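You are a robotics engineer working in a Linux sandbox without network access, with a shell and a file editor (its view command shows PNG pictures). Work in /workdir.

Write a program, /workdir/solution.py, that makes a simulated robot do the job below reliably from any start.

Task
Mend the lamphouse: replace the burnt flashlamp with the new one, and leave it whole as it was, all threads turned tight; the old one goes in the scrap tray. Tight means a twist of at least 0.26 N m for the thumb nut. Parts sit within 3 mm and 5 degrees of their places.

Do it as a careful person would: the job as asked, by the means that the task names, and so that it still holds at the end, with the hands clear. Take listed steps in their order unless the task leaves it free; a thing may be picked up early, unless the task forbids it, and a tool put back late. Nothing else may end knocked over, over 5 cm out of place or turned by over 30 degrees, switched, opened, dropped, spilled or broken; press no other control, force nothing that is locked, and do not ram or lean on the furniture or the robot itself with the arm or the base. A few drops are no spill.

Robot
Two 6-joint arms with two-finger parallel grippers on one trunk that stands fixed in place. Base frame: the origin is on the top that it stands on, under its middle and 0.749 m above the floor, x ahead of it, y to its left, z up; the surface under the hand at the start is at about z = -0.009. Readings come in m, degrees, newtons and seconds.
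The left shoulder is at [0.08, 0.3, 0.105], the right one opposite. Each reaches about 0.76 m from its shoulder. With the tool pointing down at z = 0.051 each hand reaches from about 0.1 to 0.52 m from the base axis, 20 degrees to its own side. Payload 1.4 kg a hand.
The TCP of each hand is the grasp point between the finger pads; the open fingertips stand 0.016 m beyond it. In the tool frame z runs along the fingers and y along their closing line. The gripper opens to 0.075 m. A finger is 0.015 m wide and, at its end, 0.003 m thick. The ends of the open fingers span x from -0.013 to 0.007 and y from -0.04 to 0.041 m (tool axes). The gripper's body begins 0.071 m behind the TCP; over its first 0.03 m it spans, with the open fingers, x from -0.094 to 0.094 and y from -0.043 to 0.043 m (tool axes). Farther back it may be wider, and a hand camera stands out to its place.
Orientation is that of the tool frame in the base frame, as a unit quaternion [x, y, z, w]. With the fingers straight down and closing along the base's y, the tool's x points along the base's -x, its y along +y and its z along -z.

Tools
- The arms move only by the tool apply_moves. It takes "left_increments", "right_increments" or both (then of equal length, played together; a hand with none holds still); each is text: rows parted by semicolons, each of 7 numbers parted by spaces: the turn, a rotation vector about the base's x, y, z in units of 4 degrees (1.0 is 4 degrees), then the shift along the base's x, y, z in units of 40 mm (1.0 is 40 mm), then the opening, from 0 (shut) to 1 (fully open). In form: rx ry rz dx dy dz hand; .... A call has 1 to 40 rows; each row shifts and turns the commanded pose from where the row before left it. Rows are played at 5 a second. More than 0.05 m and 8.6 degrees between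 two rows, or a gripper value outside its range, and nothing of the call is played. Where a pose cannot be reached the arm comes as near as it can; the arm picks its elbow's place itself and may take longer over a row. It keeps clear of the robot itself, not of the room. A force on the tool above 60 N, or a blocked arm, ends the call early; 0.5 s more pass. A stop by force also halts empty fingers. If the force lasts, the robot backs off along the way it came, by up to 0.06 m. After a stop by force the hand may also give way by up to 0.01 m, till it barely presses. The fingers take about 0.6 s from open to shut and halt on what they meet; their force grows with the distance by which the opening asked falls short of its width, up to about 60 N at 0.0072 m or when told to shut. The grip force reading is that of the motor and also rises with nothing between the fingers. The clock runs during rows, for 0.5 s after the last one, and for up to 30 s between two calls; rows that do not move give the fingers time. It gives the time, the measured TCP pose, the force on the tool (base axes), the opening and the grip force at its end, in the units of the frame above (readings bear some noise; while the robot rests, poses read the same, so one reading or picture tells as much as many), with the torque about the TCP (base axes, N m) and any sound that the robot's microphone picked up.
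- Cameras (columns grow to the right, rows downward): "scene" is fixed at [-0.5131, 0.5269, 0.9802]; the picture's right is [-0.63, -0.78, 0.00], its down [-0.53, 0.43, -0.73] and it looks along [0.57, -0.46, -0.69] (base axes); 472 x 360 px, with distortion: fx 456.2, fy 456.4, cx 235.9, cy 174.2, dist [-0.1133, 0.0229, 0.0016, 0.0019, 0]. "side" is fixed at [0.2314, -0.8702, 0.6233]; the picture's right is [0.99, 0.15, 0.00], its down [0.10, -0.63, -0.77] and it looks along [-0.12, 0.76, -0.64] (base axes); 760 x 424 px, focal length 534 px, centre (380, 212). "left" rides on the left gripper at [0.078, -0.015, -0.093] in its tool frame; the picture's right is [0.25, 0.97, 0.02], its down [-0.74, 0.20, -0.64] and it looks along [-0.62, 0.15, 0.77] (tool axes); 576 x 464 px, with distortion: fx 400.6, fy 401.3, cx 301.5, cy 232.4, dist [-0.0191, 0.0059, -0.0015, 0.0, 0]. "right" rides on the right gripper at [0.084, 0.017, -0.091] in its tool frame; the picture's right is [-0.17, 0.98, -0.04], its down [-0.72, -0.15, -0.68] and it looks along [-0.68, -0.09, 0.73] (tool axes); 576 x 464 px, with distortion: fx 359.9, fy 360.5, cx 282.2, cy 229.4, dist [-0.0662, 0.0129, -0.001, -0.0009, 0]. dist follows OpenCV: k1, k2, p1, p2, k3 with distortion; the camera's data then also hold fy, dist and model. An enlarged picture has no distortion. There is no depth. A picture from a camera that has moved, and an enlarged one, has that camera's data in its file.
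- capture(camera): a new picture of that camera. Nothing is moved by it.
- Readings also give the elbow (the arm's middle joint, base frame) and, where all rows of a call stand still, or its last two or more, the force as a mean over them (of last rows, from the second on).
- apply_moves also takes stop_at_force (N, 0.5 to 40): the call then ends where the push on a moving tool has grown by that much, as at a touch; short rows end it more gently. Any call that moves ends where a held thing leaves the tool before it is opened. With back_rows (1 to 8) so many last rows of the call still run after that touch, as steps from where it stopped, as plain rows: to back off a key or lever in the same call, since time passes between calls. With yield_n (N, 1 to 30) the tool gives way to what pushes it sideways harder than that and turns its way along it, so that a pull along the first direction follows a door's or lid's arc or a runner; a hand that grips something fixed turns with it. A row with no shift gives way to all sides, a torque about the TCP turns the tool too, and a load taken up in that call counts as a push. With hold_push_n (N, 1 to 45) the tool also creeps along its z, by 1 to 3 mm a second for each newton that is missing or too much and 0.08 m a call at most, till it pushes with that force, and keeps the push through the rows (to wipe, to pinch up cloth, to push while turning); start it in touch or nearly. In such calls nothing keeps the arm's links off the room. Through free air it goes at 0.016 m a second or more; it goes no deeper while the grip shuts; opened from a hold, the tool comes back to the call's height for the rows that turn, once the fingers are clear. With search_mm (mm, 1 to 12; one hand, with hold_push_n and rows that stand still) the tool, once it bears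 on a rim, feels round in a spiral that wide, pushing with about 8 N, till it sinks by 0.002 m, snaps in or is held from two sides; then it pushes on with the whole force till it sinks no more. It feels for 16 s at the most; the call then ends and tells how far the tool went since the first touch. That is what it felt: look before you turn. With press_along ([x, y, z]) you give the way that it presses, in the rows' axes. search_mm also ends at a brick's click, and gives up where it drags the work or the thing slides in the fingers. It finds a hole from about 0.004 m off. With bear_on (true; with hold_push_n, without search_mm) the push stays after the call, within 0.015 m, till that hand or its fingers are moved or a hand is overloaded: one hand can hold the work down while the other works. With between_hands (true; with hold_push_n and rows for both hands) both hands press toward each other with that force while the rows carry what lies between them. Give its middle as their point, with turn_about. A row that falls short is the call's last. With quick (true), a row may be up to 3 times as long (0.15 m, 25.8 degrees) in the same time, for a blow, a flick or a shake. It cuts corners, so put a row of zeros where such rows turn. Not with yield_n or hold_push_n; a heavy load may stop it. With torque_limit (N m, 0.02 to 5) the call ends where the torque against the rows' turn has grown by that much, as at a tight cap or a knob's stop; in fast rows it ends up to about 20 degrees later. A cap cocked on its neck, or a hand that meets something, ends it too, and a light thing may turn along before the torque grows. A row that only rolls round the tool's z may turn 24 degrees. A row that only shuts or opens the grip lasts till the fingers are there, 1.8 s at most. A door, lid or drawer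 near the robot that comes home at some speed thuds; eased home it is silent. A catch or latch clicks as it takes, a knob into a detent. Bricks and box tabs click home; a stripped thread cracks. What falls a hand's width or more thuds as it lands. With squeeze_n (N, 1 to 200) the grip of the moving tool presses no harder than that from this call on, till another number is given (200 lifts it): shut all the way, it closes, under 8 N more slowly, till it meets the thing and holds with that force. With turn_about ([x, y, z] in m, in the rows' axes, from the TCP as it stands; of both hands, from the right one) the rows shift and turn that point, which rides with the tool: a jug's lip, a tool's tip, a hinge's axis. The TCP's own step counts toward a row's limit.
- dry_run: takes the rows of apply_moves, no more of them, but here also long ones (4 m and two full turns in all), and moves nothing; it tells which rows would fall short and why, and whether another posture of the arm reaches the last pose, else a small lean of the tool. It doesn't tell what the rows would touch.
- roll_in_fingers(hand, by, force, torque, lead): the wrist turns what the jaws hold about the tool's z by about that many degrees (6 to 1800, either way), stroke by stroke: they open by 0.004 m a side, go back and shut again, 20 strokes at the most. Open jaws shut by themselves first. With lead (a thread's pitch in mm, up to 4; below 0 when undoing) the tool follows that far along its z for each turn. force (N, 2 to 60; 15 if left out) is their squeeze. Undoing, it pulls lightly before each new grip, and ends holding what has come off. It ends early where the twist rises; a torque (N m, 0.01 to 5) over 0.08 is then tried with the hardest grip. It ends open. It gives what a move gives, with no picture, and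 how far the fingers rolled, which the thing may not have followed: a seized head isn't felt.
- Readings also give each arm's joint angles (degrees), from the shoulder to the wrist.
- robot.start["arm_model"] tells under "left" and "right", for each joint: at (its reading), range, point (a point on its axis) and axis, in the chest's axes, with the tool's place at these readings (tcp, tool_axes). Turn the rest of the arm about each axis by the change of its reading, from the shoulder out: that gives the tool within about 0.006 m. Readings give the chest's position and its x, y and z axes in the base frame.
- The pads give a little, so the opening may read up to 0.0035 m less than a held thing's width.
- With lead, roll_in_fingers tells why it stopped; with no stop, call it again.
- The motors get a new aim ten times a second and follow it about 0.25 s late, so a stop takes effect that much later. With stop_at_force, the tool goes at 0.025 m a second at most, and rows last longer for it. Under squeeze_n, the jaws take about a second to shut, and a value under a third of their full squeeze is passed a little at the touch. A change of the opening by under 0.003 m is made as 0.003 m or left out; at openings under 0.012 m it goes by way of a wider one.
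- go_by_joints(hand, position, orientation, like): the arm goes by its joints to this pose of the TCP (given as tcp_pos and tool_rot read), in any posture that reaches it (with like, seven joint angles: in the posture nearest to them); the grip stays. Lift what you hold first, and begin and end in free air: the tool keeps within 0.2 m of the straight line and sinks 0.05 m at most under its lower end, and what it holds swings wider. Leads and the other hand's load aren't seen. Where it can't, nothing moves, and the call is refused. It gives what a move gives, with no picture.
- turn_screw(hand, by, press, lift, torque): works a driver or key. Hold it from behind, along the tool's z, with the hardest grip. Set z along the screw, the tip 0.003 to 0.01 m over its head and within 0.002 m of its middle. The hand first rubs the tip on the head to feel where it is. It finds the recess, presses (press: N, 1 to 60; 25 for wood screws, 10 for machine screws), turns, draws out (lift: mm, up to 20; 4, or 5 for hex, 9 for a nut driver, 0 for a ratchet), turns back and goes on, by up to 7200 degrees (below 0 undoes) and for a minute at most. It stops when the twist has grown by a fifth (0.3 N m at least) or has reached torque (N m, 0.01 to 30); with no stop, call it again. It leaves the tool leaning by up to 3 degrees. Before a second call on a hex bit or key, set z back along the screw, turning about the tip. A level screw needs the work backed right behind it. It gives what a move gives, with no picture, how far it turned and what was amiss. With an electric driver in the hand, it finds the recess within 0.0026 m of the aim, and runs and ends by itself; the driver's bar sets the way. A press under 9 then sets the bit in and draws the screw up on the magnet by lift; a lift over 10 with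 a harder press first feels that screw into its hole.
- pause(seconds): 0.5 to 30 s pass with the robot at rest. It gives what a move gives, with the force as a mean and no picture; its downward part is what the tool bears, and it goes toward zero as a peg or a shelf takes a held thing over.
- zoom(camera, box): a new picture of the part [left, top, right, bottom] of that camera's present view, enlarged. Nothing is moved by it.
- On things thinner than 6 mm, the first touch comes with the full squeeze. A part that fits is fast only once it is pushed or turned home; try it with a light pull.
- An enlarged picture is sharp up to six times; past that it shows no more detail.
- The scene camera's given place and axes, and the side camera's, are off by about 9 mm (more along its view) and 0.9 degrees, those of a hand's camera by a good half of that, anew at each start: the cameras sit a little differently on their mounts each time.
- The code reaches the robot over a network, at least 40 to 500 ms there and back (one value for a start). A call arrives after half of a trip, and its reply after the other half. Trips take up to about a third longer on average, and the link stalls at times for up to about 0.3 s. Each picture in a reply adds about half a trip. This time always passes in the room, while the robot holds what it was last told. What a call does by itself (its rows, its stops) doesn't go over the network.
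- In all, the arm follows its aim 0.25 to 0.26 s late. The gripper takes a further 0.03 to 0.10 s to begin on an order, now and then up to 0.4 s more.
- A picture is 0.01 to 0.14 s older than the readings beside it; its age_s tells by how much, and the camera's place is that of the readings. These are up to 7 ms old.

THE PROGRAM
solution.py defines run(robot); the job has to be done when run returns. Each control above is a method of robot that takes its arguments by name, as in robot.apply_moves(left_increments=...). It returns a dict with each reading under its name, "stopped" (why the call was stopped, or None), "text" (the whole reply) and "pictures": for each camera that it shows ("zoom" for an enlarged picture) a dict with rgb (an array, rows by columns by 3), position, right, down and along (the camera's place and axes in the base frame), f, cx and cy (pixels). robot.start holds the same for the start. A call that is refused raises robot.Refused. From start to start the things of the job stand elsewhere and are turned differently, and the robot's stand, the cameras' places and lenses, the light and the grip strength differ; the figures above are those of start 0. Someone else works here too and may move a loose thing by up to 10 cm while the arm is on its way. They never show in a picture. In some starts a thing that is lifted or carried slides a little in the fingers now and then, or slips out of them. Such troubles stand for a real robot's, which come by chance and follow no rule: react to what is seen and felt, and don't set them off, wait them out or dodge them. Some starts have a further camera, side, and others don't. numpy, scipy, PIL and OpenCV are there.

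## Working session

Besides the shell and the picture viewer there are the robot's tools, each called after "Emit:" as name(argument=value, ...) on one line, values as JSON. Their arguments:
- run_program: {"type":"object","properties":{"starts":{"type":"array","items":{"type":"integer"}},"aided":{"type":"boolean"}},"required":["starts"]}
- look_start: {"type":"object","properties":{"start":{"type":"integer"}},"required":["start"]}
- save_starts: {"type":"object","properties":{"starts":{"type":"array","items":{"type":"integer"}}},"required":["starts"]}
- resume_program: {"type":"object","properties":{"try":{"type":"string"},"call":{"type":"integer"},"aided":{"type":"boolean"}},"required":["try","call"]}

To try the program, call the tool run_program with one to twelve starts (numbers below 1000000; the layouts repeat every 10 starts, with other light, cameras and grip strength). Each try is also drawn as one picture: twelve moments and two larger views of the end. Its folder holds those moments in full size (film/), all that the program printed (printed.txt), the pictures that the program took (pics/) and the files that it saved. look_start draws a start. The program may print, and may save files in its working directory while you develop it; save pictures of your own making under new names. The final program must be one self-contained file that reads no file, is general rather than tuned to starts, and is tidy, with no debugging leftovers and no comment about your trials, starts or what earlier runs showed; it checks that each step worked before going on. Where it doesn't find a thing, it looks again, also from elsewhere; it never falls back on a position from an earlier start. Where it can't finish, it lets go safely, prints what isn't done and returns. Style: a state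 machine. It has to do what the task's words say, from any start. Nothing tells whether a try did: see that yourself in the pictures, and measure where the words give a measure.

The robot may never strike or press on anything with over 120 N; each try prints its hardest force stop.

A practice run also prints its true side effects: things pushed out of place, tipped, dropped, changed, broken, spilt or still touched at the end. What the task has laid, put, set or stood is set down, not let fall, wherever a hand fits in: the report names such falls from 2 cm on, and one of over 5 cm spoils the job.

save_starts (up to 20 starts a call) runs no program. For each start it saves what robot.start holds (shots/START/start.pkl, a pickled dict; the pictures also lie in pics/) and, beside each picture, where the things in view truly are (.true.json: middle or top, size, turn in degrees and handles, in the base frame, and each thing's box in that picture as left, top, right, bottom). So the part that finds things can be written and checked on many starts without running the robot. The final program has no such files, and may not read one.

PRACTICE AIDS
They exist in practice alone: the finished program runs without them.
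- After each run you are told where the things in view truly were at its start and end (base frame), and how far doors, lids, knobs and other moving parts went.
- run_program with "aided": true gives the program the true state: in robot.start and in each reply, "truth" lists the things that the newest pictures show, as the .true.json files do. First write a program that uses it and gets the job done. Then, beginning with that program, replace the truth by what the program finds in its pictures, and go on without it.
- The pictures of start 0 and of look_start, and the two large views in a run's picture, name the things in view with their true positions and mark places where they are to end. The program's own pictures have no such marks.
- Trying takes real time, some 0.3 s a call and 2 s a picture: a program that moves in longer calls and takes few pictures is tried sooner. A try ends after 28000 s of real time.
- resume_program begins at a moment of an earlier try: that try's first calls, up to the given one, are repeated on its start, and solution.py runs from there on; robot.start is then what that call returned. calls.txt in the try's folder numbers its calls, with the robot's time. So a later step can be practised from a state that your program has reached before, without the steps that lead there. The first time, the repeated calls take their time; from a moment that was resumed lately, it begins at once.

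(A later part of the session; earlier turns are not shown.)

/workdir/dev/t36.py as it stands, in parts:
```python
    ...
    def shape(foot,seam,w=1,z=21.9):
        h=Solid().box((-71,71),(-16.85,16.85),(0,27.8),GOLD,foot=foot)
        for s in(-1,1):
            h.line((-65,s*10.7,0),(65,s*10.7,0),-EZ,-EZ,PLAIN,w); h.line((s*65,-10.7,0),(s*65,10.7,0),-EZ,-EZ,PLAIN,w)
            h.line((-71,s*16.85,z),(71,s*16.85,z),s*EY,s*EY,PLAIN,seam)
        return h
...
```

Emit:
run_program(starts=[157,158,159,160,161,162,163,164,165,166,167,168])

```text
start 157: the program ran to its end; ended at 1554 s after 1106 calls; force stops 0; side effects: none; picture: runs/042_start157/film.png
truly, at the start (base frame, m): lamphouse body middle [0.135, 0.062, 0.032], turned -102.0 degrees; new flashlamp middle [0.196, 0.397, 0.011], turned 110.0 degrees; reflector hood middle [0.135, 0.062, 0.04], turned -102.0 degrees; clamp plate middle [0.135, 0.062, 0.064], turned -102.0 degrees; thumb nut middle [0.154, 0.147, 0.071], turned -102.0 degrees; thumb nut middle [0.116, -0.024, 0.072], turned 102.0 degrees; scrap top [0.207, -0.234, -0.005], turned -93.0 degrees; lamp cradle middle [0.196, 0.396, 0.001], turned -70.0 degrees; scrap tray middle [0.207, -0.234, 0.005], turned -93.0 degrees; leaflet middle [0.373, 0.061, 0.123], turned -91.0 degrees; leaflet middle [0.573, 0.112, 0.123], turned 89.0 degrees; yellow coax plug middle [0.155, -0.59, -0.002], turned -91.0 degrees; white tray middle [0.773, -0.471, 0.007], turned 89.0 degrees; grating case middle [0.814, -0.25, 0.005], turned 125.0 degrees; yellow coax plug middle [0.154, -0.642, -0.002], turned -91.0 degrees
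truly, at the end (base frame, m): lamphouse body middle [0.135, 0.062, 0.032], turned -103.0 degrees; new flashlamp middle [0.135, 0.061, 0.04], turned 78.0 degrees; reflector hood middle [0.134, 0.061, 0.04], turned -102.0 degrees; clamp plate middle [0.135, 0.061, 0.064], turned -103.0 degrees; thumb nut middle [0.154, 0.147, 0.071], turned 126.0 degrees; thumb nut middle [0.116, -0.023, 0.071], turned -40.0 degrees; burnt flashlamp middle [0.206, -0.236, 0.001], turned -93.0 degrees; scrap top [0.205, -0.235, -0.005], turned -93.0 degrees; lamp cradle middle [0.196, 0.396, 0.001], turned -70.0 degrees; yellow coax plug middle [0.155, -0.59, -0.002], turned -91.0 degrees; yellow coax plug middle [0.154, -0.642, -0.002], turned -91.0 degrees; yellow coax lead middle [0.051, -0.614, -0.007]; scrap tray middle [0.205, -0.235, 0.005], turned -93.0 degrees
truly, parts that move: white flat box left front ear turns from 90 (shut) to 0 (open) degrees: -0 at the start, -0 to -0 on the way, -0 at the end; white flat box left lid wing turns from 90 (shut) to 0 (open) degrees: 0 at the start, 0 to 0 on the way, 0 at the end
The lamphouse is mended. The thumb nuts took 0.52 and 0.56 N m.

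start 158: the program ran to its end; ended at 1348 s after 1143 calls; force stops 0; side effects: none; picture: runs/042_start158/film.png
truly, at the start (base frame, m): lamphouse body middle [0.207, 0.04, 0.037], turned -103.0 degrees; new flashlamp middle [0.285, 0.358, 0.017], turned 132.0 degrees; reflector hood middle [0.207, 0.04, 0.044], turned -103.0 degrees; clamp plate middle [0.207, 0.04, 0.067], turned -103.0 degrees; thumb nut middle [0.226, 0.122, 0.076], turned 125.0 degrees; thumb nut middle [0.187, -0.042, 0.075], turned 174.0 degrees; scrap top [0.198, -0.227, 0.001], turned -91.0 degrees; lamp cradle middle [0.285, 0.358, 0.007], turned -48.0 degrees; scrap tray middle [0.198, -0.227, 0.011], turned -91.0 degrees; leaflet middle [0.381, 0.045, 0.13], turned -96.0 degrees; leaflet middle [0.584, 0.08, 0.13], turned 84.0 degrees; white flat box left front ear middle [0.713, -0.124, -0.002], turned to -0.0 degrees (shut 90.0, open 0.0); grating case middle [0.807, -0.316, 0.01], turned 129.0 degrees; yellow coax plug middle [0.109, -0.585, 0.004], turned -96.0 degrees; white flat box inner wall middle [0.809, -0.191, -0.002], turned to 0.0 degrees (shut 90.0, open 0.0); white flat box left side middle [0.724, -0.017, -0.002], turned to -0.0 degrees (shut 90.0, open 0.0)
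truly, at the end (base frame, m): lamphouse body middle [0.206, 0.04, 0.037], turned -104.0 degrees; new flashlamp middle [0.206, 0.041, 0.044], turned -104.0 degrees; reflector hood middle [0.207, 0.041, 0.044], turned -103.0 degrees; clamp plate middle [0.207, 0.041, 0.067], turned -104.0 degrees; thumb nut middle [0.226, 0.122, 0.074], turned 99.0 degrees; thumb nut middle [0.187, -0.042, 0.074], turned 16.0 degrees; burnt flashlamp middle [0.196, -0.227, 0.007], turned -90.0 degrees; scrap top [0.197, -0.227, 0.001], turned -91.0 degrees; yellow coax plug middle [0.109, -0.585, 0.004], turned -96.0 degrees; lamp cradle middle [0.282, 0.356, 0.007], turned -49.0 degrees; yellow coax plug middle [0.104, -0.636, 0.004], turned -96.0 degrees; yellow coax lead middle [0.003, -0.6, 0.0]; scrap tray middle [0.197, -0.227, 0.011], turned -91.0 degrees
truly, parts that move: white flat box left front ear turns from 90 (shut) to 0 (open) degrees: -0 at the start, -0 to -0 on the way, -0 at the end; white flat box inner wall turns from 90 (shut) to 0 (open) degrees: 0 at the start, 0 to 0 on the way, 0 at the end; white flat box left side turns from 90 (shut) to 0 (open) degrees: -0 at the start, -0 to -0 on the way, -0 at the end
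The lamphouse is mended. The thumb nuts took 0.61 and 0.52 N m.

start 159: the program ran to its end; ended at 1223 s after 1081 calls; force stops 0; side effects: none; picture: runs/042_start159/film.png
truly, at the start (base frame, m): lamphouse body middle [0.236, 0.177, 0.037], turned -107.0 degrees; new flashlamp middle [0.23, 0.421, 0.015], turned 56.0 degrees; reflector hood middle [0.236, 0.177, 0.045], turned -107.0 degrees; clamp plate middle [0.236, 0.177, 0.07], turned -107.0 degrees; thumb nut middle [0.262, 0.264, 0.078], turned 35.0 degrees; thumb nut middle [0.209, 0.09, 0.078], turned 35.0 degrees; scrap top [0.168, -0.105, -0.002], turned -105.0 degrees; lamp cradle middle [0.23, 0.421, 0.005], turned -124.0 degrees; leaflet middle [0.395, 0.125, 0.127], turned -105.0 degrees; scrap tray middle [0.168, -0.105, 0.007], turned -105.0 degrees; white tray middle [0.627, -0.511, 0.008], turned 103.0 degrees; leaflet middle [0.601, 0.127, 0.127], turned 75.0 degrees; grating case middle [0.732, -0.283, 0.008], turned 138.0 degrees; white flat box left front ear middle [0.696, -0.094, -0.005], turned to -0.0 degrees (shut 90.0, open 0.0); white flat box inner wall middle [0.78, -0.175, -0.005], turned to 0.0 degrees (shut 90.0, open 0.0); white flat box wall top middle [0.787, -0.148, -0.005], turned to -0.0 degrees (shut 90.0, open 0.0)
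truly, at the end (base frame, m): lamphouse body middle [0.234, 0.177, 0.037], turned -107.0 degrees; new flashlamp middle [0.234, 0.177, 0.045], turned 73.0 degrees; reflector hood middle [0.235, 0.177, 0.045], turned -107.0 degrees; clamp plate middle [0.235, 0.177, 0.07], turned -107.0 degrees; thumb nut middle [0.261, 0.264, 0.077], turned 86.0 degrees; thumb nut middle [0.207, 0.09, 0.077], turned -17.0 degrees; scrap top [0.164, -0.104, -0.002], turned -105.0 degrees; lamp cradle middle [0.229, 0.42, 0.005], turned -124.0 degrees; yellow coax plug middle [0.027, -0.455, 0.001], turned -105.0 degrees; yellow coax plug middle [0.014, -0.505, 0.001], turned -105.0 degrees; yellow coax lead middle [-0.08, -0.453, -0.003]; scrap tray middle [0.164, -0.104, 0.007], turned -105.0 degrees; leaflet middle [0.395, 0.125, 0.127], turned -105.0 degrees
truly, parts that move: white flat box left front ear turns from 90 (shut) to 0 (open) degrees: -0 at the start, -0 to -0 on the way, -0 at the end; white flat box inner wall turns from 90 (shut) to 0 (open) degrees: 0 at the start, 0 to 0 on the way, 0 at the end; white flat box wall top turns from 90 (shut) to 0 (open) degrees: -0 at the start, -0 to -0 on the way, -0 at the end
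While trying to screw on the second thumb nut: the aim has moved.
The lamphouse is mended. The thumb nuts took 0.58 and 0.75 N m.

start 160: the program ran to its end; ended at 1541 s after 1122 calls; force stops 0; side effects: none; picture: runs/042_start160/film.png
truly, at the start (base frame, m): lamphouse body middle [0.197, -0.145, 0.033], turned -71.0 degrees; new flashlamp middle [0.114, 0.125, 0.012], turned 58.0 degrees; reflector hood middle [0.197, -0.145, 0.04], turned -71.0 degrees; clamp plate middle [0.197, -0.145, 0.064], turned -71.0 degrees; thumb nut middle [0.169, -0.062, 0.073], turned 103.0 degrees; thumb nut middle [0.226, -0.227, 0.072], turned -31.0 degrees; scrap top [0.269, -0.371, -0.005], turned -78.0 degrees; scrap tray middle [0.269, -0.371, 0.005], turned -78.0 degrees; leaflet middle [0.379, -0.069, 0.124], turned -81.0 degrees; leaflet middle [0.567, 0.015, 0.124], turned 99.0 degrees; lamp cradle middle [0.114, 0.125, 0.001], turned -122.0 degrees; white flat box left lid wing middle [0.705, 0.168, -0.007], turned to 0.0 degrees (shut 90.0, open 0.0); cage parts tray middle [0.528, 0.611, 0.008], turned -81.0 degrees; white flat box lid flap middle [0.782, 0.275, -0.007], turned to 0.0 degrees (shut 90.0, open 0.0); white flat box lid middle [0.796, 0.179, -0.007], turned to 0.0 degrees (shut 90.0, open 0.0)
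truly, at the end (base frame, m): lamphouse body middle [0.197, -0.145, 0.033], turned -71.0 degrees; new flashlamp middle [0.197, -0.144, 0.04], turned 109.0 degrees; reflector hood middle [0.197, -0.146, 0.04], turned -72.0 degrees; clamp plate middle [0.198, -0.144, 0.064], turned -71.0 degrees; thumb nut middle [0.169, -0.062, 0.071], turned -85.0 degrees; thumb nut middle [0.225, -0.227, 0.071], turned 115.0 degrees; burnt flashlamp middle [0.269, -0.371, 0.001], turned 102.0 degrees; scrap top [0.269, -0.371, -0.005], turned -78.0 degrees; scrap tray middle [0.269, -0.371, 0.005], turned -78.0 degrees; yellow coax plug middle [0.273, -0.747, -0.002], turned -81.0 degrees; yellow coax lead middle [0.174, -0.788, -0.006]; lamp cradle middle [0.114, 0.125, 0.001], turned -122.0 degrees; yellow coax plug middle [0.281, -0.798, -0.002], turned -81.0 degrees; cage plate middle [0.216, 0.837, -0.003], turned -87.0 degrees; cage parts tray middle [0.528, 0.611, 0.008], turned -81.0 degrees; head plate middle [0.31, 0.851, 0.0], turned -78.0 degrees
truly, parts that move: white flat box left lid wing turns from 90 (shut) to 0 (open) degrees: 0 at the start, 0 to 0 on the way, 0 at the end; white flat box lid flap turns from 90 (shut) to 0 (open) degrees: 0 at the start, 0 to 0 on the way, 0 at the end; white flat box lid turns from 90 (shut) to 0 (open) degrees: 0 at the start, 0 to 0 on the way, 0 at the end; white flat box left front ear turns from 90 (shut) to 0 (open) degrees: -0 at the start, -0 to -0 on the way, -0 at the end
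The lamphouse is mended. The thumb nuts took 0.76 and 0.62 N m.

start 161: the program ran to its end; ended at 1285 s after 1197 calls; force stops 0; side effects: none; picture: runs/042_start161/film.png
truly, at the start (base frame, m): lamphouse body middle [0.182, 0.236, 0.028], turned -112.0 degrees; new flashlamp middle [0.244, 0.429, 0.009], turned 28.0 degrees; reflector hood middle [0.182, 0.236, 0.035], turned -112.0 degrees; clamp plate middle [0.182, 0.236, 0.057], turned -112.0 degrees; thumb nut middle [0.211, 0.309, 0.063], turned -112.0 degrees; thumb nut middle [0.152, 0.163, 0.064], turned 12.0 degrees; scrap top [0.163, -0.085, -0.006], turned -101.0 degrees; leaflet middle [0.378, 0.164, 0.123], turned -102.0 degrees; lamp cradle middle [0.244, 0.428, 0.0], turned -152.0 degrees; leaflet middle [0.584, 0.177, 0.123], turned 78.0 degrees; white tray middle [0.669, -0.435, 0.004], turned 78.0 degrees; scrap tray middle [0.163, -0.085, 0.004], turned -101.0 degrees; grating case middle [0.742, -0.183, 0.004], turned 161.0 degrees; yellow coax plug middle [0.04, -0.433, -0.002], turned -102.0 degrees; white flat box left front ear middle [0.69, -0.039, -0.008], turned to -0.0 degrees (shut 90.0, open 0.0); yellow coax plug middle [0.029, -0.483, -0.002], turned -102.0 degrees
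truly, at the end (base frame, m): lamphouse body middle [0.182, 0.238, 0.028], turned -115.0 degrees; new flashlamp middle [0.182, 0.238, 0.035], turned 65.0 degrees; reflector hood middle [0.183, 0.238, 0.035], turned -115.0 degrees; clamp plate middle [0.182, 0.238, 0.056], turned -115.0 degrees; thumb nut middle [0.215, 0.309, 0.063], turned 59.0 degrees; thumb nut middle [0.148, 0.166, 0.063], turned -178.0 degrees; burnt flashlamp middle [0.162, -0.087, 0.0], turned -101.0 degrees; scrap top [0.162, -0.085, -0.006], turned -101.0 degrees; lamp cradle middle [0.244, 0.428, 0.0], turned -152.0 degrees; yellow coax plug middle [0.04, -0.433, -0.002], turned -102.0 degrees; yellow coax plug middle [0.029, -0.483, -0.002], turned -102.0 degrees; yellow coax lead middle [-0.067, -0.437, -0.007]; leaflet middle [0.378, 0.164, 0.123], turned -102.0 degrees; scrap tray middle [0.162, -0.085, 0.004], turned -101.0 degrees
truly, parts that move: white flat box left front ear turns from 90 (shut) to 0 (open) degrees: -0 at the start, -0 to -0 on the way, -0 at the end; white flat box left lid wing turns from 90 (shut) to 0 (open) degrees: 0 at the start, 0 to 0 on the way, 0 at the end
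The lamphouse is mended. The thumb nuts took 0.57 and 0.51 N m.

start 162: the program ran to its end; ended at 1623 s after 1094 calls; force stops 0; side effects: none; picture: runs/042_start162/film.png
truly, at the start (base frame, m): lamphouse body middle [0.153, 0.0, 0.036], turned -82.0 degrees; new flashlamp middle [0.186, 0.252, 0.015], turned 129.0 degrees; reflector hood middle [0.153, 0.0, 0.044], turned -82.0 degrees; clamp plate middle [0.153, 0.0, 0.068], turned -82.0 degrees; thumb nut middle [0.14, 0.089, 0.078], turned -164.0 degrees; thumb nut middle [0.166, -0.088, 0.077], turned 45.0 degrees; scrap top [0.239, -0.321, -0.002], turned -78.0 degrees; lamp cradle middle [0.187, 0.252, 0.004], turned -51.0 degrees; scrap tray middle [0.239, -0.321, 0.007], turned -78.0 degrees; leaflet middle [0.353, -0.034, 0.127], turned -81.0 degrees; leaflet middle [0.541, 0.052, 0.127], turned 99.0 degrees; yellow coax plug middle [0.252, -0.712, 0.001], turned -81.0 degrees; cage parts tray middle [0.443, 0.607, 0.012], turned -112.0 degrees; yellow coax plug middle [0.26, -0.763, 0.001], turned -81.0 degrees; white flat box left lid wing middle [0.677, 0.206, -0.005], turned to 0.0 degrees (shut 90.0, open 0.0); yellow coax lead middle [0.154, -0.754, -0.003]
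truly, at the end (base frame, m): lamphouse body middle [0.153, 0.0, 0.036], turned -85.0 degrees; new flashlamp middle [0.152, 0.0, 0.044], turned 95.0 degrees; reflector hood middle [0.153, -0.001, 0.044], turned -84.0 degrees; clamp plate middle [0.153, 0.001, 0.068], turned -85.0 degrees; thumb nut middle [0.144, 0.089, 0.076], turned -128.0 degrees; thumb nut middle [0.161, -0.089, 0.076], turned -139.0 degrees; burnt flashlamp middle [0.239, -0.323, 0.004], turned -78.0 degrees; scrap top [0.239, -0.321, -0.002], turned -78.0 degrees; scrap tray middle [0.239, -0.321, 0.007], turned -78.0 degrees; lamp cradle middle [0.187, 0.252, 0.004], turned -51.0 degrees; yellow coax plug middle [0.252, -0.712, 0.001], turned -81.0 degrees; yellow coax lead middle [0.154, -0.754, -0.003]; yellow coax plug middle [0.26, -0.763, 0.001], turned -81.0 degrees; cage parts tray middle [0.443, 0.607, 0.012], turned -112.0 degrees; cage plate middle [0.089, 0.856, 0.0], turned -77.0 degrees; cage plate middle [0.183, 0.871, 0.0], turned -87.0 degrees
truly, parts that move: white flat box left lid wing turns from 90 (shut) to 0 (open) degrees: 0 at the start, 0 to 0 on the way, 0 at the end
The lamphouse is mended. The thumb nuts took 0.44 and 0.49 N m.

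start 163: the program ran to its end; ended at 1243 s after 1065 calls; force stops 0; side effects: none; picture: runs/042_start163/film.png
truly, at the start (base frame, m): lamphouse body middle [0.16, 0.123, 0.04], turned -100.0 degrees; new flashlamp middle [0.212, 0.374, 0.018], turned 72.0 degrees; reflector hood middle [0.16, 0.123, 0.048], turned -100.0 degrees; clamp plate middle [0.16, 0.123, 0.073], turned -100.0 degrees; thumb nut middle [0.175, 0.213, 0.082], turned 171.0 degrees; thumb nut middle [0.145, 0.033, 0.08], turned -100.0 degrees; scrap top [0.18, -0.135, 0.0], turned -96.0 degrees; lamp cradle middle [0.213, 0.374, 0.007], turned -108.0 degrees; leaflet middle [0.389, 0.102, 0.129], turned -101.0 degrees; scrap tray middle [0.18, -0.135, 0.01], turned -96.0 degrees; leaflet middle [0.595, 0.117, 0.129], turned 79.0 degrees; white flat box left front ear middle [0.703, -0.098, -0.002], turned to -0.0 degrees (shut 90.0, open 0.0); white tray middle [0.67, -0.544, 0.011], turned 52.0 degrees; grating case middle [0.774, -0.256, 0.011], turned -160.0 degrees; yellow coax plug middle [0.057, -0.498, 0.003], turned -101.0 degrees; white flat box inner wall middle [0.792, -0.174, -0.002], turned to 0.0 degrees (shut 90.0, open 0.0)
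truly, at the end (base frame, m): lamphouse body middle [0.16, 0.123, 0.04], turned -100.0 degrees; new flashlamp middle [0.16, 0.123, 0.048], turned -99.0 degrees; reflector hood middle [0.161, 0.124, 0.048], turned -99.0 degrees; clamp plate middle [0.161, 0.123, 0.073], turned -100.0 degrees; thumb nut middle [0.175, 0.213, 0.08], turned 64.0 degrees; thumb nut middle [0.145, 0.033, 0.08], turned -159.0 degrees; burnt flashlamp middle [0.181, -0.136, 0.007], turned -97.0 degrees; scrap top [0.18, -0.135, 0.0], turned -96.0 degrees; yellow coax plug middle [0.057, -0.498, 0.003], turned -101.0 degrees; lamp cradle middle [0.213, 0.374, 0.007], turned -108.0 degrees; yellow coax plug middle [0.047, -0.549, 0.003], turned -101.0 degrees; yellow coax lead middle [-0.05, -0.503, -0.001]; scrap tray middle [0.18, -0.135, 0.01], turned -96.0 degrees; leaflet middle [0.389, 0.102, 0.129], turned -101.0 degrees
truly, parts that move: white flat box left front ear turns from 90 (shut) to 0 (open) degrees: -0 at the start, -0 to -0 on the way, -0 at the end; white flat box inner wall turns from 90 (shut) to 0 (open) degrees: 0 at the start, 0 to 0 on the way, 0 at the end; white flat box left lid wing turns from 90 (shut) to 0 (open) degrees: 0 at the start, 0 to 0 on the way, 0 at the end
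The lamphouse is mended. The thumb nuts took 0.44 and 0.43 N m.

start 164: the program ran to its end; ended at 1277 s after 1068 calls; force stops 0; side effects: none; picture: runs/042_start164/film.png
truly, at the start (base frame, m): 
truly, at the end (base frame, m): lamphouse body middle [0.217, 0.112, 0.035], turned -97.0 degrees; new flashlamp middle [0.217, 0.112, 0.042], turned -97.0 degrees; reflector hood middle [0.217, 0.113, 0.042], turned -97.0 degrees; clamp plate middle [0.217, 0.112, 0.064], turned -97.0 degrees; thumb nut middle [0.227, 0.192, 0.07], turned 67.0 degrees; thumb nut middle [0.207, 0.031, 0.07], turned 168.0 degrees; burnt flashlamp middle [0.19, -0.204, 0.006], turned -94.0 degrees; scrap top [0.189, -0.205, 0.0], turned -94.0 degrees; yellow coax plug middle [0.076, -0.575, 0.003], turned -100.0 degrees; lamp cradle middle [0.273, 0.338, 0.006], turned -102.0 degrees; yellow coax plug middle [0.067, -0.626, 0.003], turned -100.0 degrees; yellow coax lead middle [-0.03, -0.583, -0.001]; scrap tray middle [0.189, -0.205, 0.009], turned -94.0 degrees
While trying to take off the second thumb nut: the second thumb nut isn't where it was put.
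The lamphouse is mended. The thumb nuts took 0.58 and 0.51 N m.

start 165: the program ran to its end; ended at 1366 s after 1074 calls; force stops 0; side effects: none; picture: runs/042_start165/film.png
truly, at the start (base frame, m): lamphouse body middle [0.186, 0.088, 0.034], turned -91.0 degrees; new flashlamp middle [0.187, 0.361, 0.015], turned 99.0 degrees; reflector hood middle [0.186, 0.088, 0.041], turned -91.0 degrees; clamp plate middle [0.186, 0.089, 0.063], turned -91.0 degrees; thumb nut middle [0.188, 0.169, 0.069], turned -91.0 degrees; thumb nut middle [0.185, 0.008, 0.07], turned 151.0 degrees; scrap top [0.206, -0.189, 0.0], turned -92.0 degrees; lamp cradle middle [0.187, 0.361, 0.005], turned -81.0 degrees; scrap tray middle [0.206, -0.189, 0.01], turned -92.0 degrees; leaflet middle [0.378, 0.084, 0.128], turned -92.0 degrees; leaflet middle [0.579, 0.13, 0.128], turned 88.0 degrees; yellow coax plug middle [0.144, -0.561, 0.003], turned -92.0 degrees; white flat box left front ear middle [0.72, -0.065, -0.003], turned to -0.0 degrees (shut 90.0, open 0.0); white tray middle [0.765, -0.458, 0.011], turned 88.0 degrees; yellow coax plug middle [0.142, -0.613, 0.003], turned -92.0 degrees
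truly, at the end (base frame, m): lamphouse body middle [0.185, 0.089, 0.034], turned -91.0 degrees; new flashlamp middle [0.186, 0.088, 0.041], turned -91.0 degrees; reflector hood middle [0.186, 0.089, 0.041], turned -91.0 degrees; clamp plate middle [0.186, 0.088, 0.063], turned -91.0 degrees; thumb nut middle [0.187, 0.169, 0.069], turned -94.0 degrees; thumb nut middle [0.184, 0.008, 0.069], turned 117.0 degrees; burnt flashlamp middle [0.207, -0.189, 0.006], turned -93.0 degrees; scrap top [0.206, -0.189, 0.0], turned -92.0 degrees; yellow coax plug middle [0.144, -0.561, 0.003], turned -92.0 degrees; lamp cradle middle [0.185, 0.361, 0.005], turned -81.0 degrees; yellow coax plug middle [0.142, -0.613, 0.003], turned -92.0 degrees; yellow coax lead middle [0.04, -0.583, -0.002]; scrap tray middle [0.206, -0.189, 0.01], turned -92.0 degrees; leaflet middle [0.378, 0.084, 0.128], turned -92.0 degrees
truly, parts that move: white flat box left front ear turns from 90 (shut) to 0 (open) degrees: -0 at the start, -0 to -0 on the way, -0 at the end
While trying to fit the clamp plate: the aim has moved.
The lamphouse is mended. The thumb nuts took 0.56 and 0.46 N m.

start 166: the program ran to its end; ended at 1283 s after 1096 calls; force stops 0; side effects: none; picture: runs/042_start166/film.png
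truly, at the start (base frame, m): lamphouse body middle [0.231, 0.127, 0.038], turned -105.0 degrees; new flashlamp middle [0.25, 0.413, 0.016], turned 79.0 degrees; reflector hood middle [0.231, 0.127, 0.046], turned -105.0 degrees; clamp plate middle [0.231, 0.127, 0.071], turned -105.0 degrees; thumb nut middle [0.254, 0.215, 0.078], turned -105.0 degrees; thumb nut middle [0.208, 0.039, 0.079], turned -126.0 degrees; scrap top [0.189, -0.157, -0.001], turned -94.0 degrees; lamp cradle middle [0.251, 0.412, 0.006], turned -101.0 degrees; leaflet middle [0.395, 0.089, 0.127], turned -101.0 degrees; scrap tray middle [0.189, -0.157, 0.009], turned -94.0 degrees; leaflet middle [0.6, 0.105, 0.127], turned 79.0 degrees; white flat box left front ear middle [0.71, -0.109, -0.004], turned to -0.0 degrees (shut 90.0, open 0.0); grating case middle [0.783, -0.252, 0.008], turned 172.0 degrees; yellow coax plug middle [0.067, -0.513, 0.002], turned -101.0 degrees; white tray middle [0.742, -0.517, 0.011], turned 112.0 degrees; white flat box inner wall middle [0.799, -0.185, -0.004], turned to 0.0 degrees (shut 90.0, open 0.0)
truly, at the end (base frame, m): lamphouse body middle [0.231, 0.127, 0.038], turned -105.0 degrees; new flashlamp middle [0.231, 0.127, 0.046], turned -105.0 degrees; reflector hood middle [0.232, 0.126, 0.046], turned -105.0 degrees; clamp plate middle [0.231, 0.126, 0.071], turned -105.0 degrees; thumb nut middle [0.254, 0.215, 0.078], turned -167.0 degrees; thumb nut middle [0.208, 0.039, 0.078], turned 33.0 degrees; burnt flashlamp middle [0.191, -0.158, 0.005], turned -94.0 degrees; scrap top [0.189, -0.157, -0.001], turned -94.0 degrees; yellow coax plug middle [0.067, -0.513, 0.002], turned -101.0 degrees; lamp cradle middle [0.249, 0.412, 0.006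], turned -102.0 degrees; yellow coax plug middle [0.057, -0.564, 0.002], turned -101.0 degrees; yellow coax lead middle [-0.04, -0.519, -0.003]; scrap tray middle [0.189, -0.157, 0.009], turned -94.0 degrees
truly, parts that move: white flat box left front ear turns from 90 (shut) to 0 (open) degrees: -0 at the start, -0 to -0 on the way, -0 at the end; white flat box inner wall turns from 90 (shut) to 0 (open) degrees: 0 at the start, 0 to 0 on the way, 0 at the end
The lamphouse is mended. The thumb nuts took 0.72 and 0.65 N m.

start 167: the program ran to its end; ended at 1204 s after 1076 calls; force stops 0; side effects: none; picture: runs/042_start167/film.png
truly, at the start (base frame, m): lamphouse body middle [0.135, 0.062, 0.032], turned -102.0 degrees; new flashlamp middle [0.196, 0.397, 0.011], turned 110.0 degrees; reflector hood middle [0.135, 0.062, 0.04], turned -102.0 degrees; clamp plate middle [0.135, 0.062, 0.064], turned -102.0 degrees; thumb nut middle [0.154, 0.147, 0.071], turned -102.0 degrees; thumb nut middle [0.116, -0.024, 0.072], turned 102.0 degrees; scrap top [0.207, -0.234, -0.005], turned -93.0 degrees; lamp cradle middle [0.196, 0.396, 0.001], turned -70.0 degrees; scrap tray middle [0.207, -0.234, 0.005], turned -93.0 degrees; leaflet middle [0.373, 0.061, 0.123], turned -91.0 degrees; leaflet middle [0.573, 0.112, 0.123], turned 89.0 degrees; yellow coax plug middle [0.155, -0.59, -0.002], turned -91.0 degrees; white flat box left front ear middle [0.718, -0.079, -0.008], turned to -0.0 degrees (shut 90.0, open 0.0); white tray middle [0.773, -0.471, 0.007], turned 89.0 degrees; grating case middle [0.814, -0.25, 0.005], turned 125.0 degrees; yellow coax plug middle [0.154, -0.642, -0.002], turned -91.0 degrees
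truly, at the end (base frame, m): lamphouse body middle [0.134, 0.062, 0.032], turned -102.0 degrees; new flashlamp middle [0.134, 0.062, 0.04], turned -102.0 degrees; reflector hood middle [0.135, 0.063, 0.04], turned -102.0 degrees; clamp plate middle [0.134, 0.063, 0.063], turned -103.0 degrees; thumb nut middle [0.153, 0.147, 0.071], turned 126.0 degrees; thumb nut middle [0.116, -0.023, 0.071], turned -119.0 degrees; burnt flashlamp middle [0.2, -0.235, 0.001], turned -92.0 degrees; lamp cradle middle [0.196, 0.397, 0.001], turned -70.0 degrees; yellow coax plug middle [0.155, -0.59, -0.002], turned -91.0 degrees; yellow coax plug middle [0.154, -0.642, -0.002], turned -91.0 degrees; yellow coax lead middle [0.051, -0.614, -0.007]; scrap tray middle [0.207, -0.234, 0.005], turned -93.0 degrees
truly, parts that move: white flat box left front ear turns from 90 (shut) to 0 (open) degrees: -0 at the start, -0 to -0 on the way, -0 at the end
The lamphouse is mended. The thumb nuts took 0.61 and 0.58 N m.

start 168: the program ran to its end; ended at 1344 s after 1092 calls; force stops 0; side effects: none; picture: runs/042_start168/film.png
truly, at the start (base frame, m): lamphouse body middle [0.207, 0.04, 0.037], turned -103.0 degrees; new flashlamp middle [0.285, 0.358, 0.017], turned 132.0 degrees; reflector hood middle [0.207, 0.04, 0.044], turned -103.0 degrees; clamp plate middle [0.207, 0.04, 0.067], turned -103.0 degrees; thumb nut middle [0.226, 0.122, 0.076], turned 125.0 degrees; thumb nut middle [0.187, -0.042, 0.075], turned 174.0 degrees; lamp cradle middle [0.285, 0.358, 0.007], turned -48.0 degrees; scrap tray middle [0.198, -0.227, 0.011], turned -91.0 degrees; leaflet middle [0.381, 0.045, 0.13], turned -96.0 degrees; leaflet middle [0.584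, 0.08, 0.13], turned 84.0 degrees; grating case middle [0.807, -0.316, 0.01], turned 129.0 degrees; yellow coax plug middle [0.109, -0.585, 0.004], turned -96.0 degrees; white flat box inner wall middle [0.809, -0.191, -0.002], turned to 0.0 degrees (shut 90.0, open 0.0); white flat box left side middle [0.724, -0.017, -0.002], turned to -0.0 degrees (shut 90.0, open 0.0)
truly, at the end (base frame, m): lamphouse body middle [0.206, 0.041, 0.037], turned -103.0 degrees; new flashlamp middle [0.206, 0.04, 0.044], turned -103.0 degrees; reflector hood middle [0.206, 0.04, 0.044], turned -103.0 degrees; clamp plate middle [0.206, 0.041, 0.067], turned -103.0 degrees; thumb nut middle [0.225, 0.122, 0.074], turned 122.0 degrees; thumb nut middle [0.186, -0.041, 0.074], turned 37.0 degrees; burnt flashlamp middle [0.197, -0.228, 0.007], turned -90.0 degrees; yellow coax plug middle [0.109, -0.585, 0.004], turned -96.0 degrees; lamp cradle middle [0.285, 0.358, 0.007], turned -48.0 degrees; yellow coax plug middle [0.104, -0.636, 0.004], turned -96.0 degrees; yellow coax lead middle [0.003, -0.6, 0.0]; scrap tray middle [0.197, -0.227, 0.011], turned -91.0 degrees
truly, parts that move: white flat box inner wall turns from 90 (shut) to 0 (open) degrees: 0 at the start, 0 to 0 on the way, 0 at the end; white flat box left side turns from 90 (shut) to 0 (open) degrees: -0 at the start, -0 to -0 on the way, -0 at the end; white flat box left front ear turns from 90 (shut) to 0 (open) degrees: -0 at the start, -0 to -0 on the way, -0 at the end; white flat box lid flap turns from 90 (shut) to 0 (open) degrees: 0 at the start, 0 to 0 on the way, 0 at the end; white flat box left lid wing turns from 90 (shut) to 0 (open) degrees: 0 at the start, 0 to 0 on the way, 0 at the end
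The lamphouse is mended. The thumb nuts took 0.56 and 0.43 N m.
```

View /workdir/runs/042_start159/film.png

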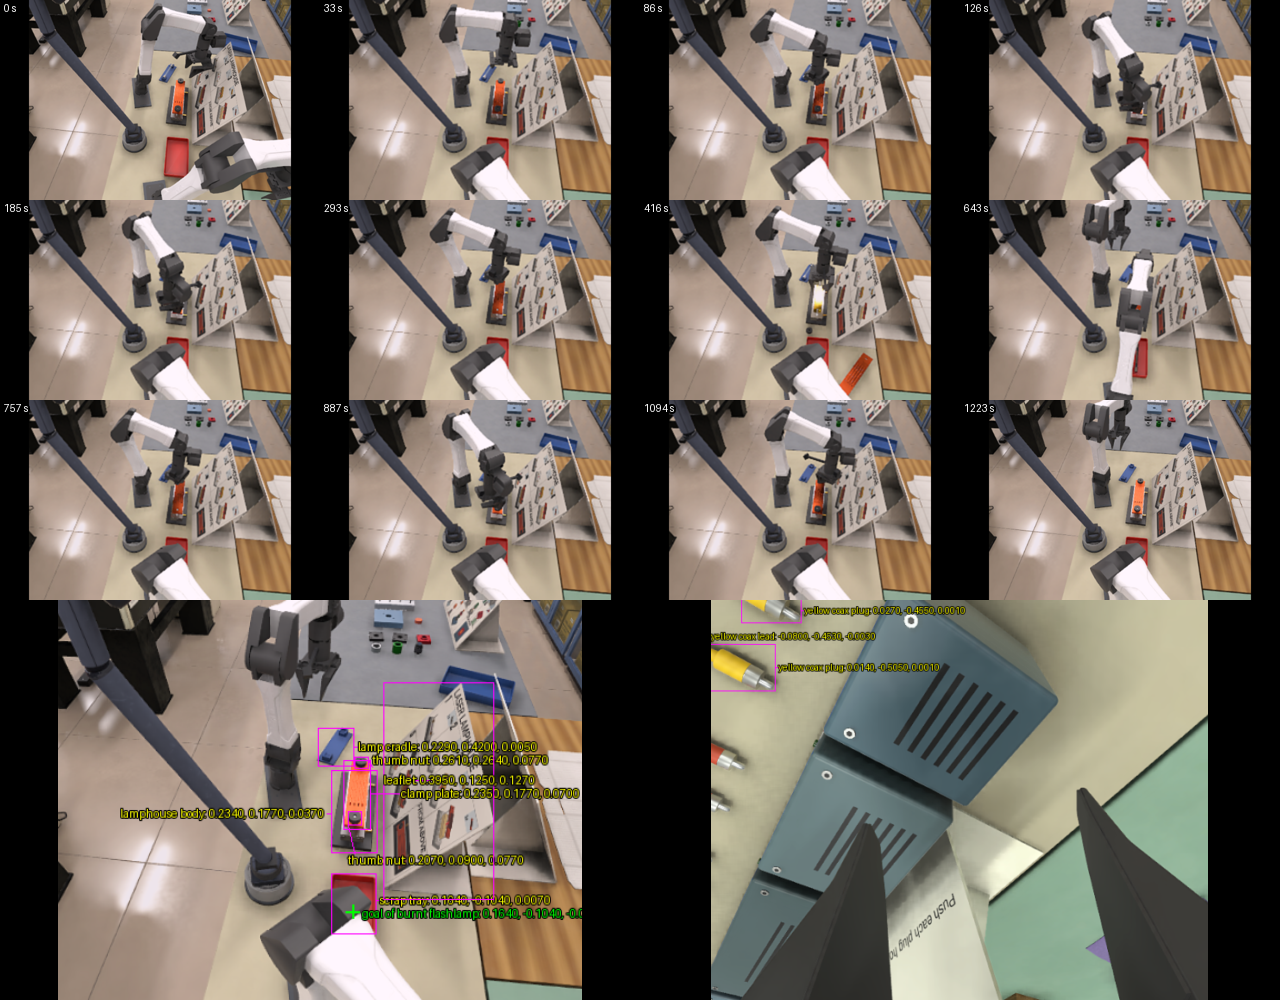

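```bash
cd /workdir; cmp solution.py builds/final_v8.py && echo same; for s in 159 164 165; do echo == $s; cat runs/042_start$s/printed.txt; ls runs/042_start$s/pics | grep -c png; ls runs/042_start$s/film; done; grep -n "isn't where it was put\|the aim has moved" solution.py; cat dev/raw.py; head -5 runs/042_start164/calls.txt
```

```text
same
== 159
While trying to screw on the second thumb nut: the aim has moved.
The lamphouse is mended. The thumb nuts took 0.58 and 0.75 N m.
308
00_0s.png
01_33s.png
02_86s.png
03_126s.png
04_185s.png
05_293s.png
06_416s.png
07_643s.png
08_757s.png
09_887s.png
10_1094s.png
11_1223s.png
== 164
While trying to take off the second thumb nut: the second thumb nut isn't where it was put.
The lamphouse is mended. The thumb nuts took 0.58 and 0.51 N m.
304
00_0s.png
01_43s.png
02_78s.png
03_125s.png
04_202s.png
05_316s.png
06_434s.png
07_602s.png
08_743s.png
09_919s.png
10_1073s.png
11_1277s.png
== 165
While trying to fit the clamp plate: the aim has moved.
The lamphouse is mended. The thumb nuts took 0.56 and 0.46 N m.
298
00_0s.png
01_42s.png
02_87s.png
03_138s.png
04_216s.png
05_332s.png
06_458s.png
07_605s.png
08_747s.png
09_933s.png
10_1151s.png
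11_1366s.png
1769:            raise Trouble("the aim has moved")
1968:            raise Trouble(f"the {part.name} isn't where it was put")
# python3 dev/raw.py run ncols scale picno... (numbers of the files in pics/)
import sys,glob,cv2,os
sys.path.insert(0,'/workdir/dev')
from viz import sheet
k=float(sys.argv[3]); ims=[]
for n in sys.argv[4:]:
    im=cv2.resize(cv2.imread(glob.glob(f'/workdir/runs/{sys.argv[1]}/pics/{int(n):03d}_*.png')[0])[:,:,::-1],(int(576*k),int(464*k)),interpolation=cv2.INTER_AREA).copy(); cv2.putText(im,n,(3,14),0,.5,(255,0,0)); ims.append(im)
if os.path.exists('/workdir/view/m.png'): os.remove('/workdir/view/m.png')
sheet(ims,int(sys.argv[2]),'/workdir/view/m.png')
1 0.8 s go_by_joints
2 0.9 s capture
3 1.9 s go_by_joints
4 2.0 s capture
5 2.2 s capture
```

```bash
cd /workdir; sed -n 1755,1772p solution.py; sed -n 1950,1972p solution.py; rm -f view/m.png view/t159.png; python3 - <<'E'
import cv2,numpy as np
ims=[]
for n in ['00_0s','07_643s','11_1223s']:
    im=cv2.imread(f'runs/042_start159/film/{n}.png'); h,w=im.shape[:2]
    ims.append(cv2.resize(im[int(.6*h):,int(.4*w):int(.72*w)],None,fx=3,fy=3,interpolation=cv2.INTER_CUBIC))
cv2.imwrite('view/t159.png',np.hstack(ims))
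E
ls runs/042_start164/pics | grep png | sed -n 30,90p | tr '\n' ' '; python3 dev/raw.py 042_start164 6 0.4 $(seq 40 69)
```

```text
        T = target()
        top = max([each.rim()[:, 2].max() for each in self.room.pile(thing)]) if thing else -np.inf
        height = max(top + FINGERTIP + 0.02 - T[2, 3], 0.035)
        low, over = arm.upward(T, height)[[0, -1]]
        try:
            self.room.go(arm, over)
        except Trouble:
            arm.barred.append(low)
            raise
        self.check_hold(arm)
        seen = not thing or self.eyes.look(arm, thing) or self.eyes.look(arm, thing, thing.rim())
        if not seen:
            self.refind(arm, thing)
        if norm((target() - T)[:2, 3]) > 0.015 or (np.abs(offset(T, target())[3:]) / DEG > (20, 20, 8)).any():
            raise Trouble("the aim has moved")
        if not seen:
            self.room.make_way(arm)
            self.room.go(arm, over)
        part.haunts.append((on, base))

        def target():
            return self.place_pose(on, base) @ part.tipped(part.tilt) @ inv(arm.hold())

        self.approach(arm, target, None if on is self.belief else on)
        if on is self.room.body:
            self.insert(arm, target)
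            part.put(on, base, spread(1.5, (1, 1.5, 1.5)))
        else:
            self.lay(arm, target)
            part.put(on, base, spread((4, 4, 0.3 if on is self.belief else 3), (0.2, 0.2, 4)))
        if part.tilt:
            self.let_sink(arm, part)
            return
        self.release(arm, part)
        if not (self.eyes.look(arm, part) or self.eyes.inspect(arm, part)):
            self.refind(arm, part)
            raise Trouble(f"the {part.name} isn't where it was put")

    def deliver(self, arm, on, bases, costs):
        """Puts what a hand holds at one of these places. Tells whether it reaches any."""
        part = arm.held
085_left.png 088_left.png 090_left.png 092_left.png 097_left.png 1001_left.png 1003_left.png 1005_left.png 1007_left.png 1009_left.png 1011_left.png 1014_left.png 1018_left.png 1020_left.png 1022_left.png 1024_left.png 1026_left.png 1028_left.png 1030_left.png 1032_left.png 1034_left.png 1036_left.png 1038_left.png 103_left.png 1040_left.png 1042_left.png 1044_left.png 1048_left.png 1054_left.png 1056_left.png 1058_left.png 105_left.png 1065_left.png 1067_left.png 1071_left.png 1076_left.png 1078_left.png 107_left.png 1080_left.png 1085_left.png 1087_left.png 1091_left.png 1096_left.png 1098_left.png 1100_left.png 1104_left.png 1106_left.png 1110_left.png 1118_right.png 1119_right.png 1126_left.png 1127_left.png 112_left.png 114_left.png 116_left.png 119_left.png 123_left.png 129_left.png 131_left.png 134_left.png 141_left.png Traceback (most recent call last):
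  File "/workdir/dev/raw.py", line 7, in <module>
    im=cv2.resize(cv2.imread(glob.glob(f'/workdir/runs/{sys.argv[1]}/pics/{int(n):03d}_*.png')[0])[:,:,::-1],(int(576*k),int(464*k)),interpolation=cv2.INTER_AREA).copy(); cv2.putText(im,n,(3,14),0,.5,(255,0,0)); ims.append(im)
                             ~~~~~~~~~~~~~~~~~~~~~~~~~~~~~~~~~~~~~~~~~~~~~~~~~~~~~~~~~~~~~~~~~^^^
IndexError: list index out of range
```

View /workdir/view/t159.png

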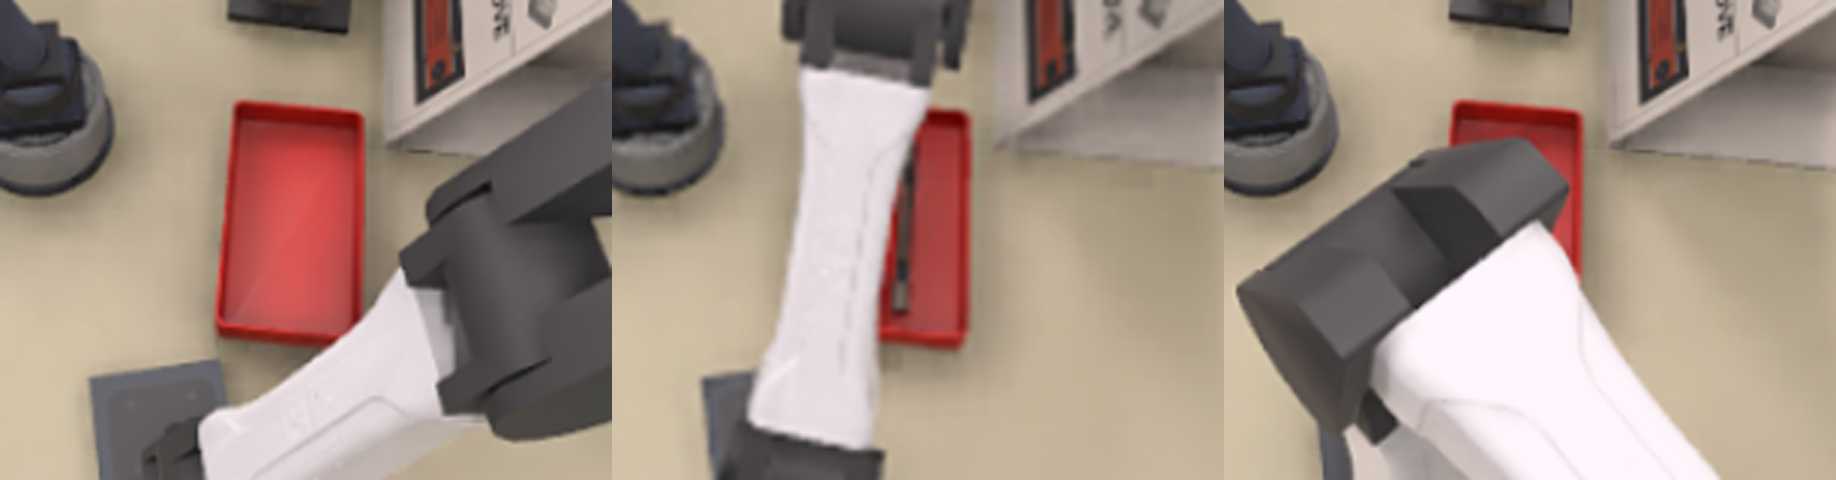

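View /workdir/view/m.png

```text
The path /workdir/view/m.png does not exist. Please provide a valid path.
```

```bash
cd /workdir; ls runs/042_start159/pics | grep png | sort -n | tail -6 | tr '\n' ' '; python3 dev/raw.py 042_start159 3 0.6 $(ls runs/042_start159/pics | grep png | sort -n | tail -6 | cut -d_ -f1); mv view/m.png view/e159.png
echo; for n in $(ls runs/042_start164/pics | grep png | sort -n | cut -d_ -f1 | sed 's/^0*//' | awk '$1>150 && $1<400'); do awk -v n=$n '$1==n{printf "%s@%s ",$1,$2}' runs/042_start164/calls.txt; done
```

```text
1115_left.png 1119_left.png 1126_right.png 1127_right.png 1135_left.png 1136_left.png 
156@205.4 164@216.9 171@227.6 178@238.8 185@247.3 192@254.9 205@270.0 217@284.9 221@290.8 226@300.7 230@310.0 231@310.2 239@323.4 241@328.2 243@331.6 253@347.8 259@357.5 266@369.6 273@377.1 279@387.0 289@396.2 302@415.0 314@431.7 319@435.5 321@437.5 325@442.1 335@457.0 341@462.7 352@486.8 357@490.8 360@492.1 363@496.7 373@506.0 378@512.3 390@527.1 398@539.3 399@539.5 
```

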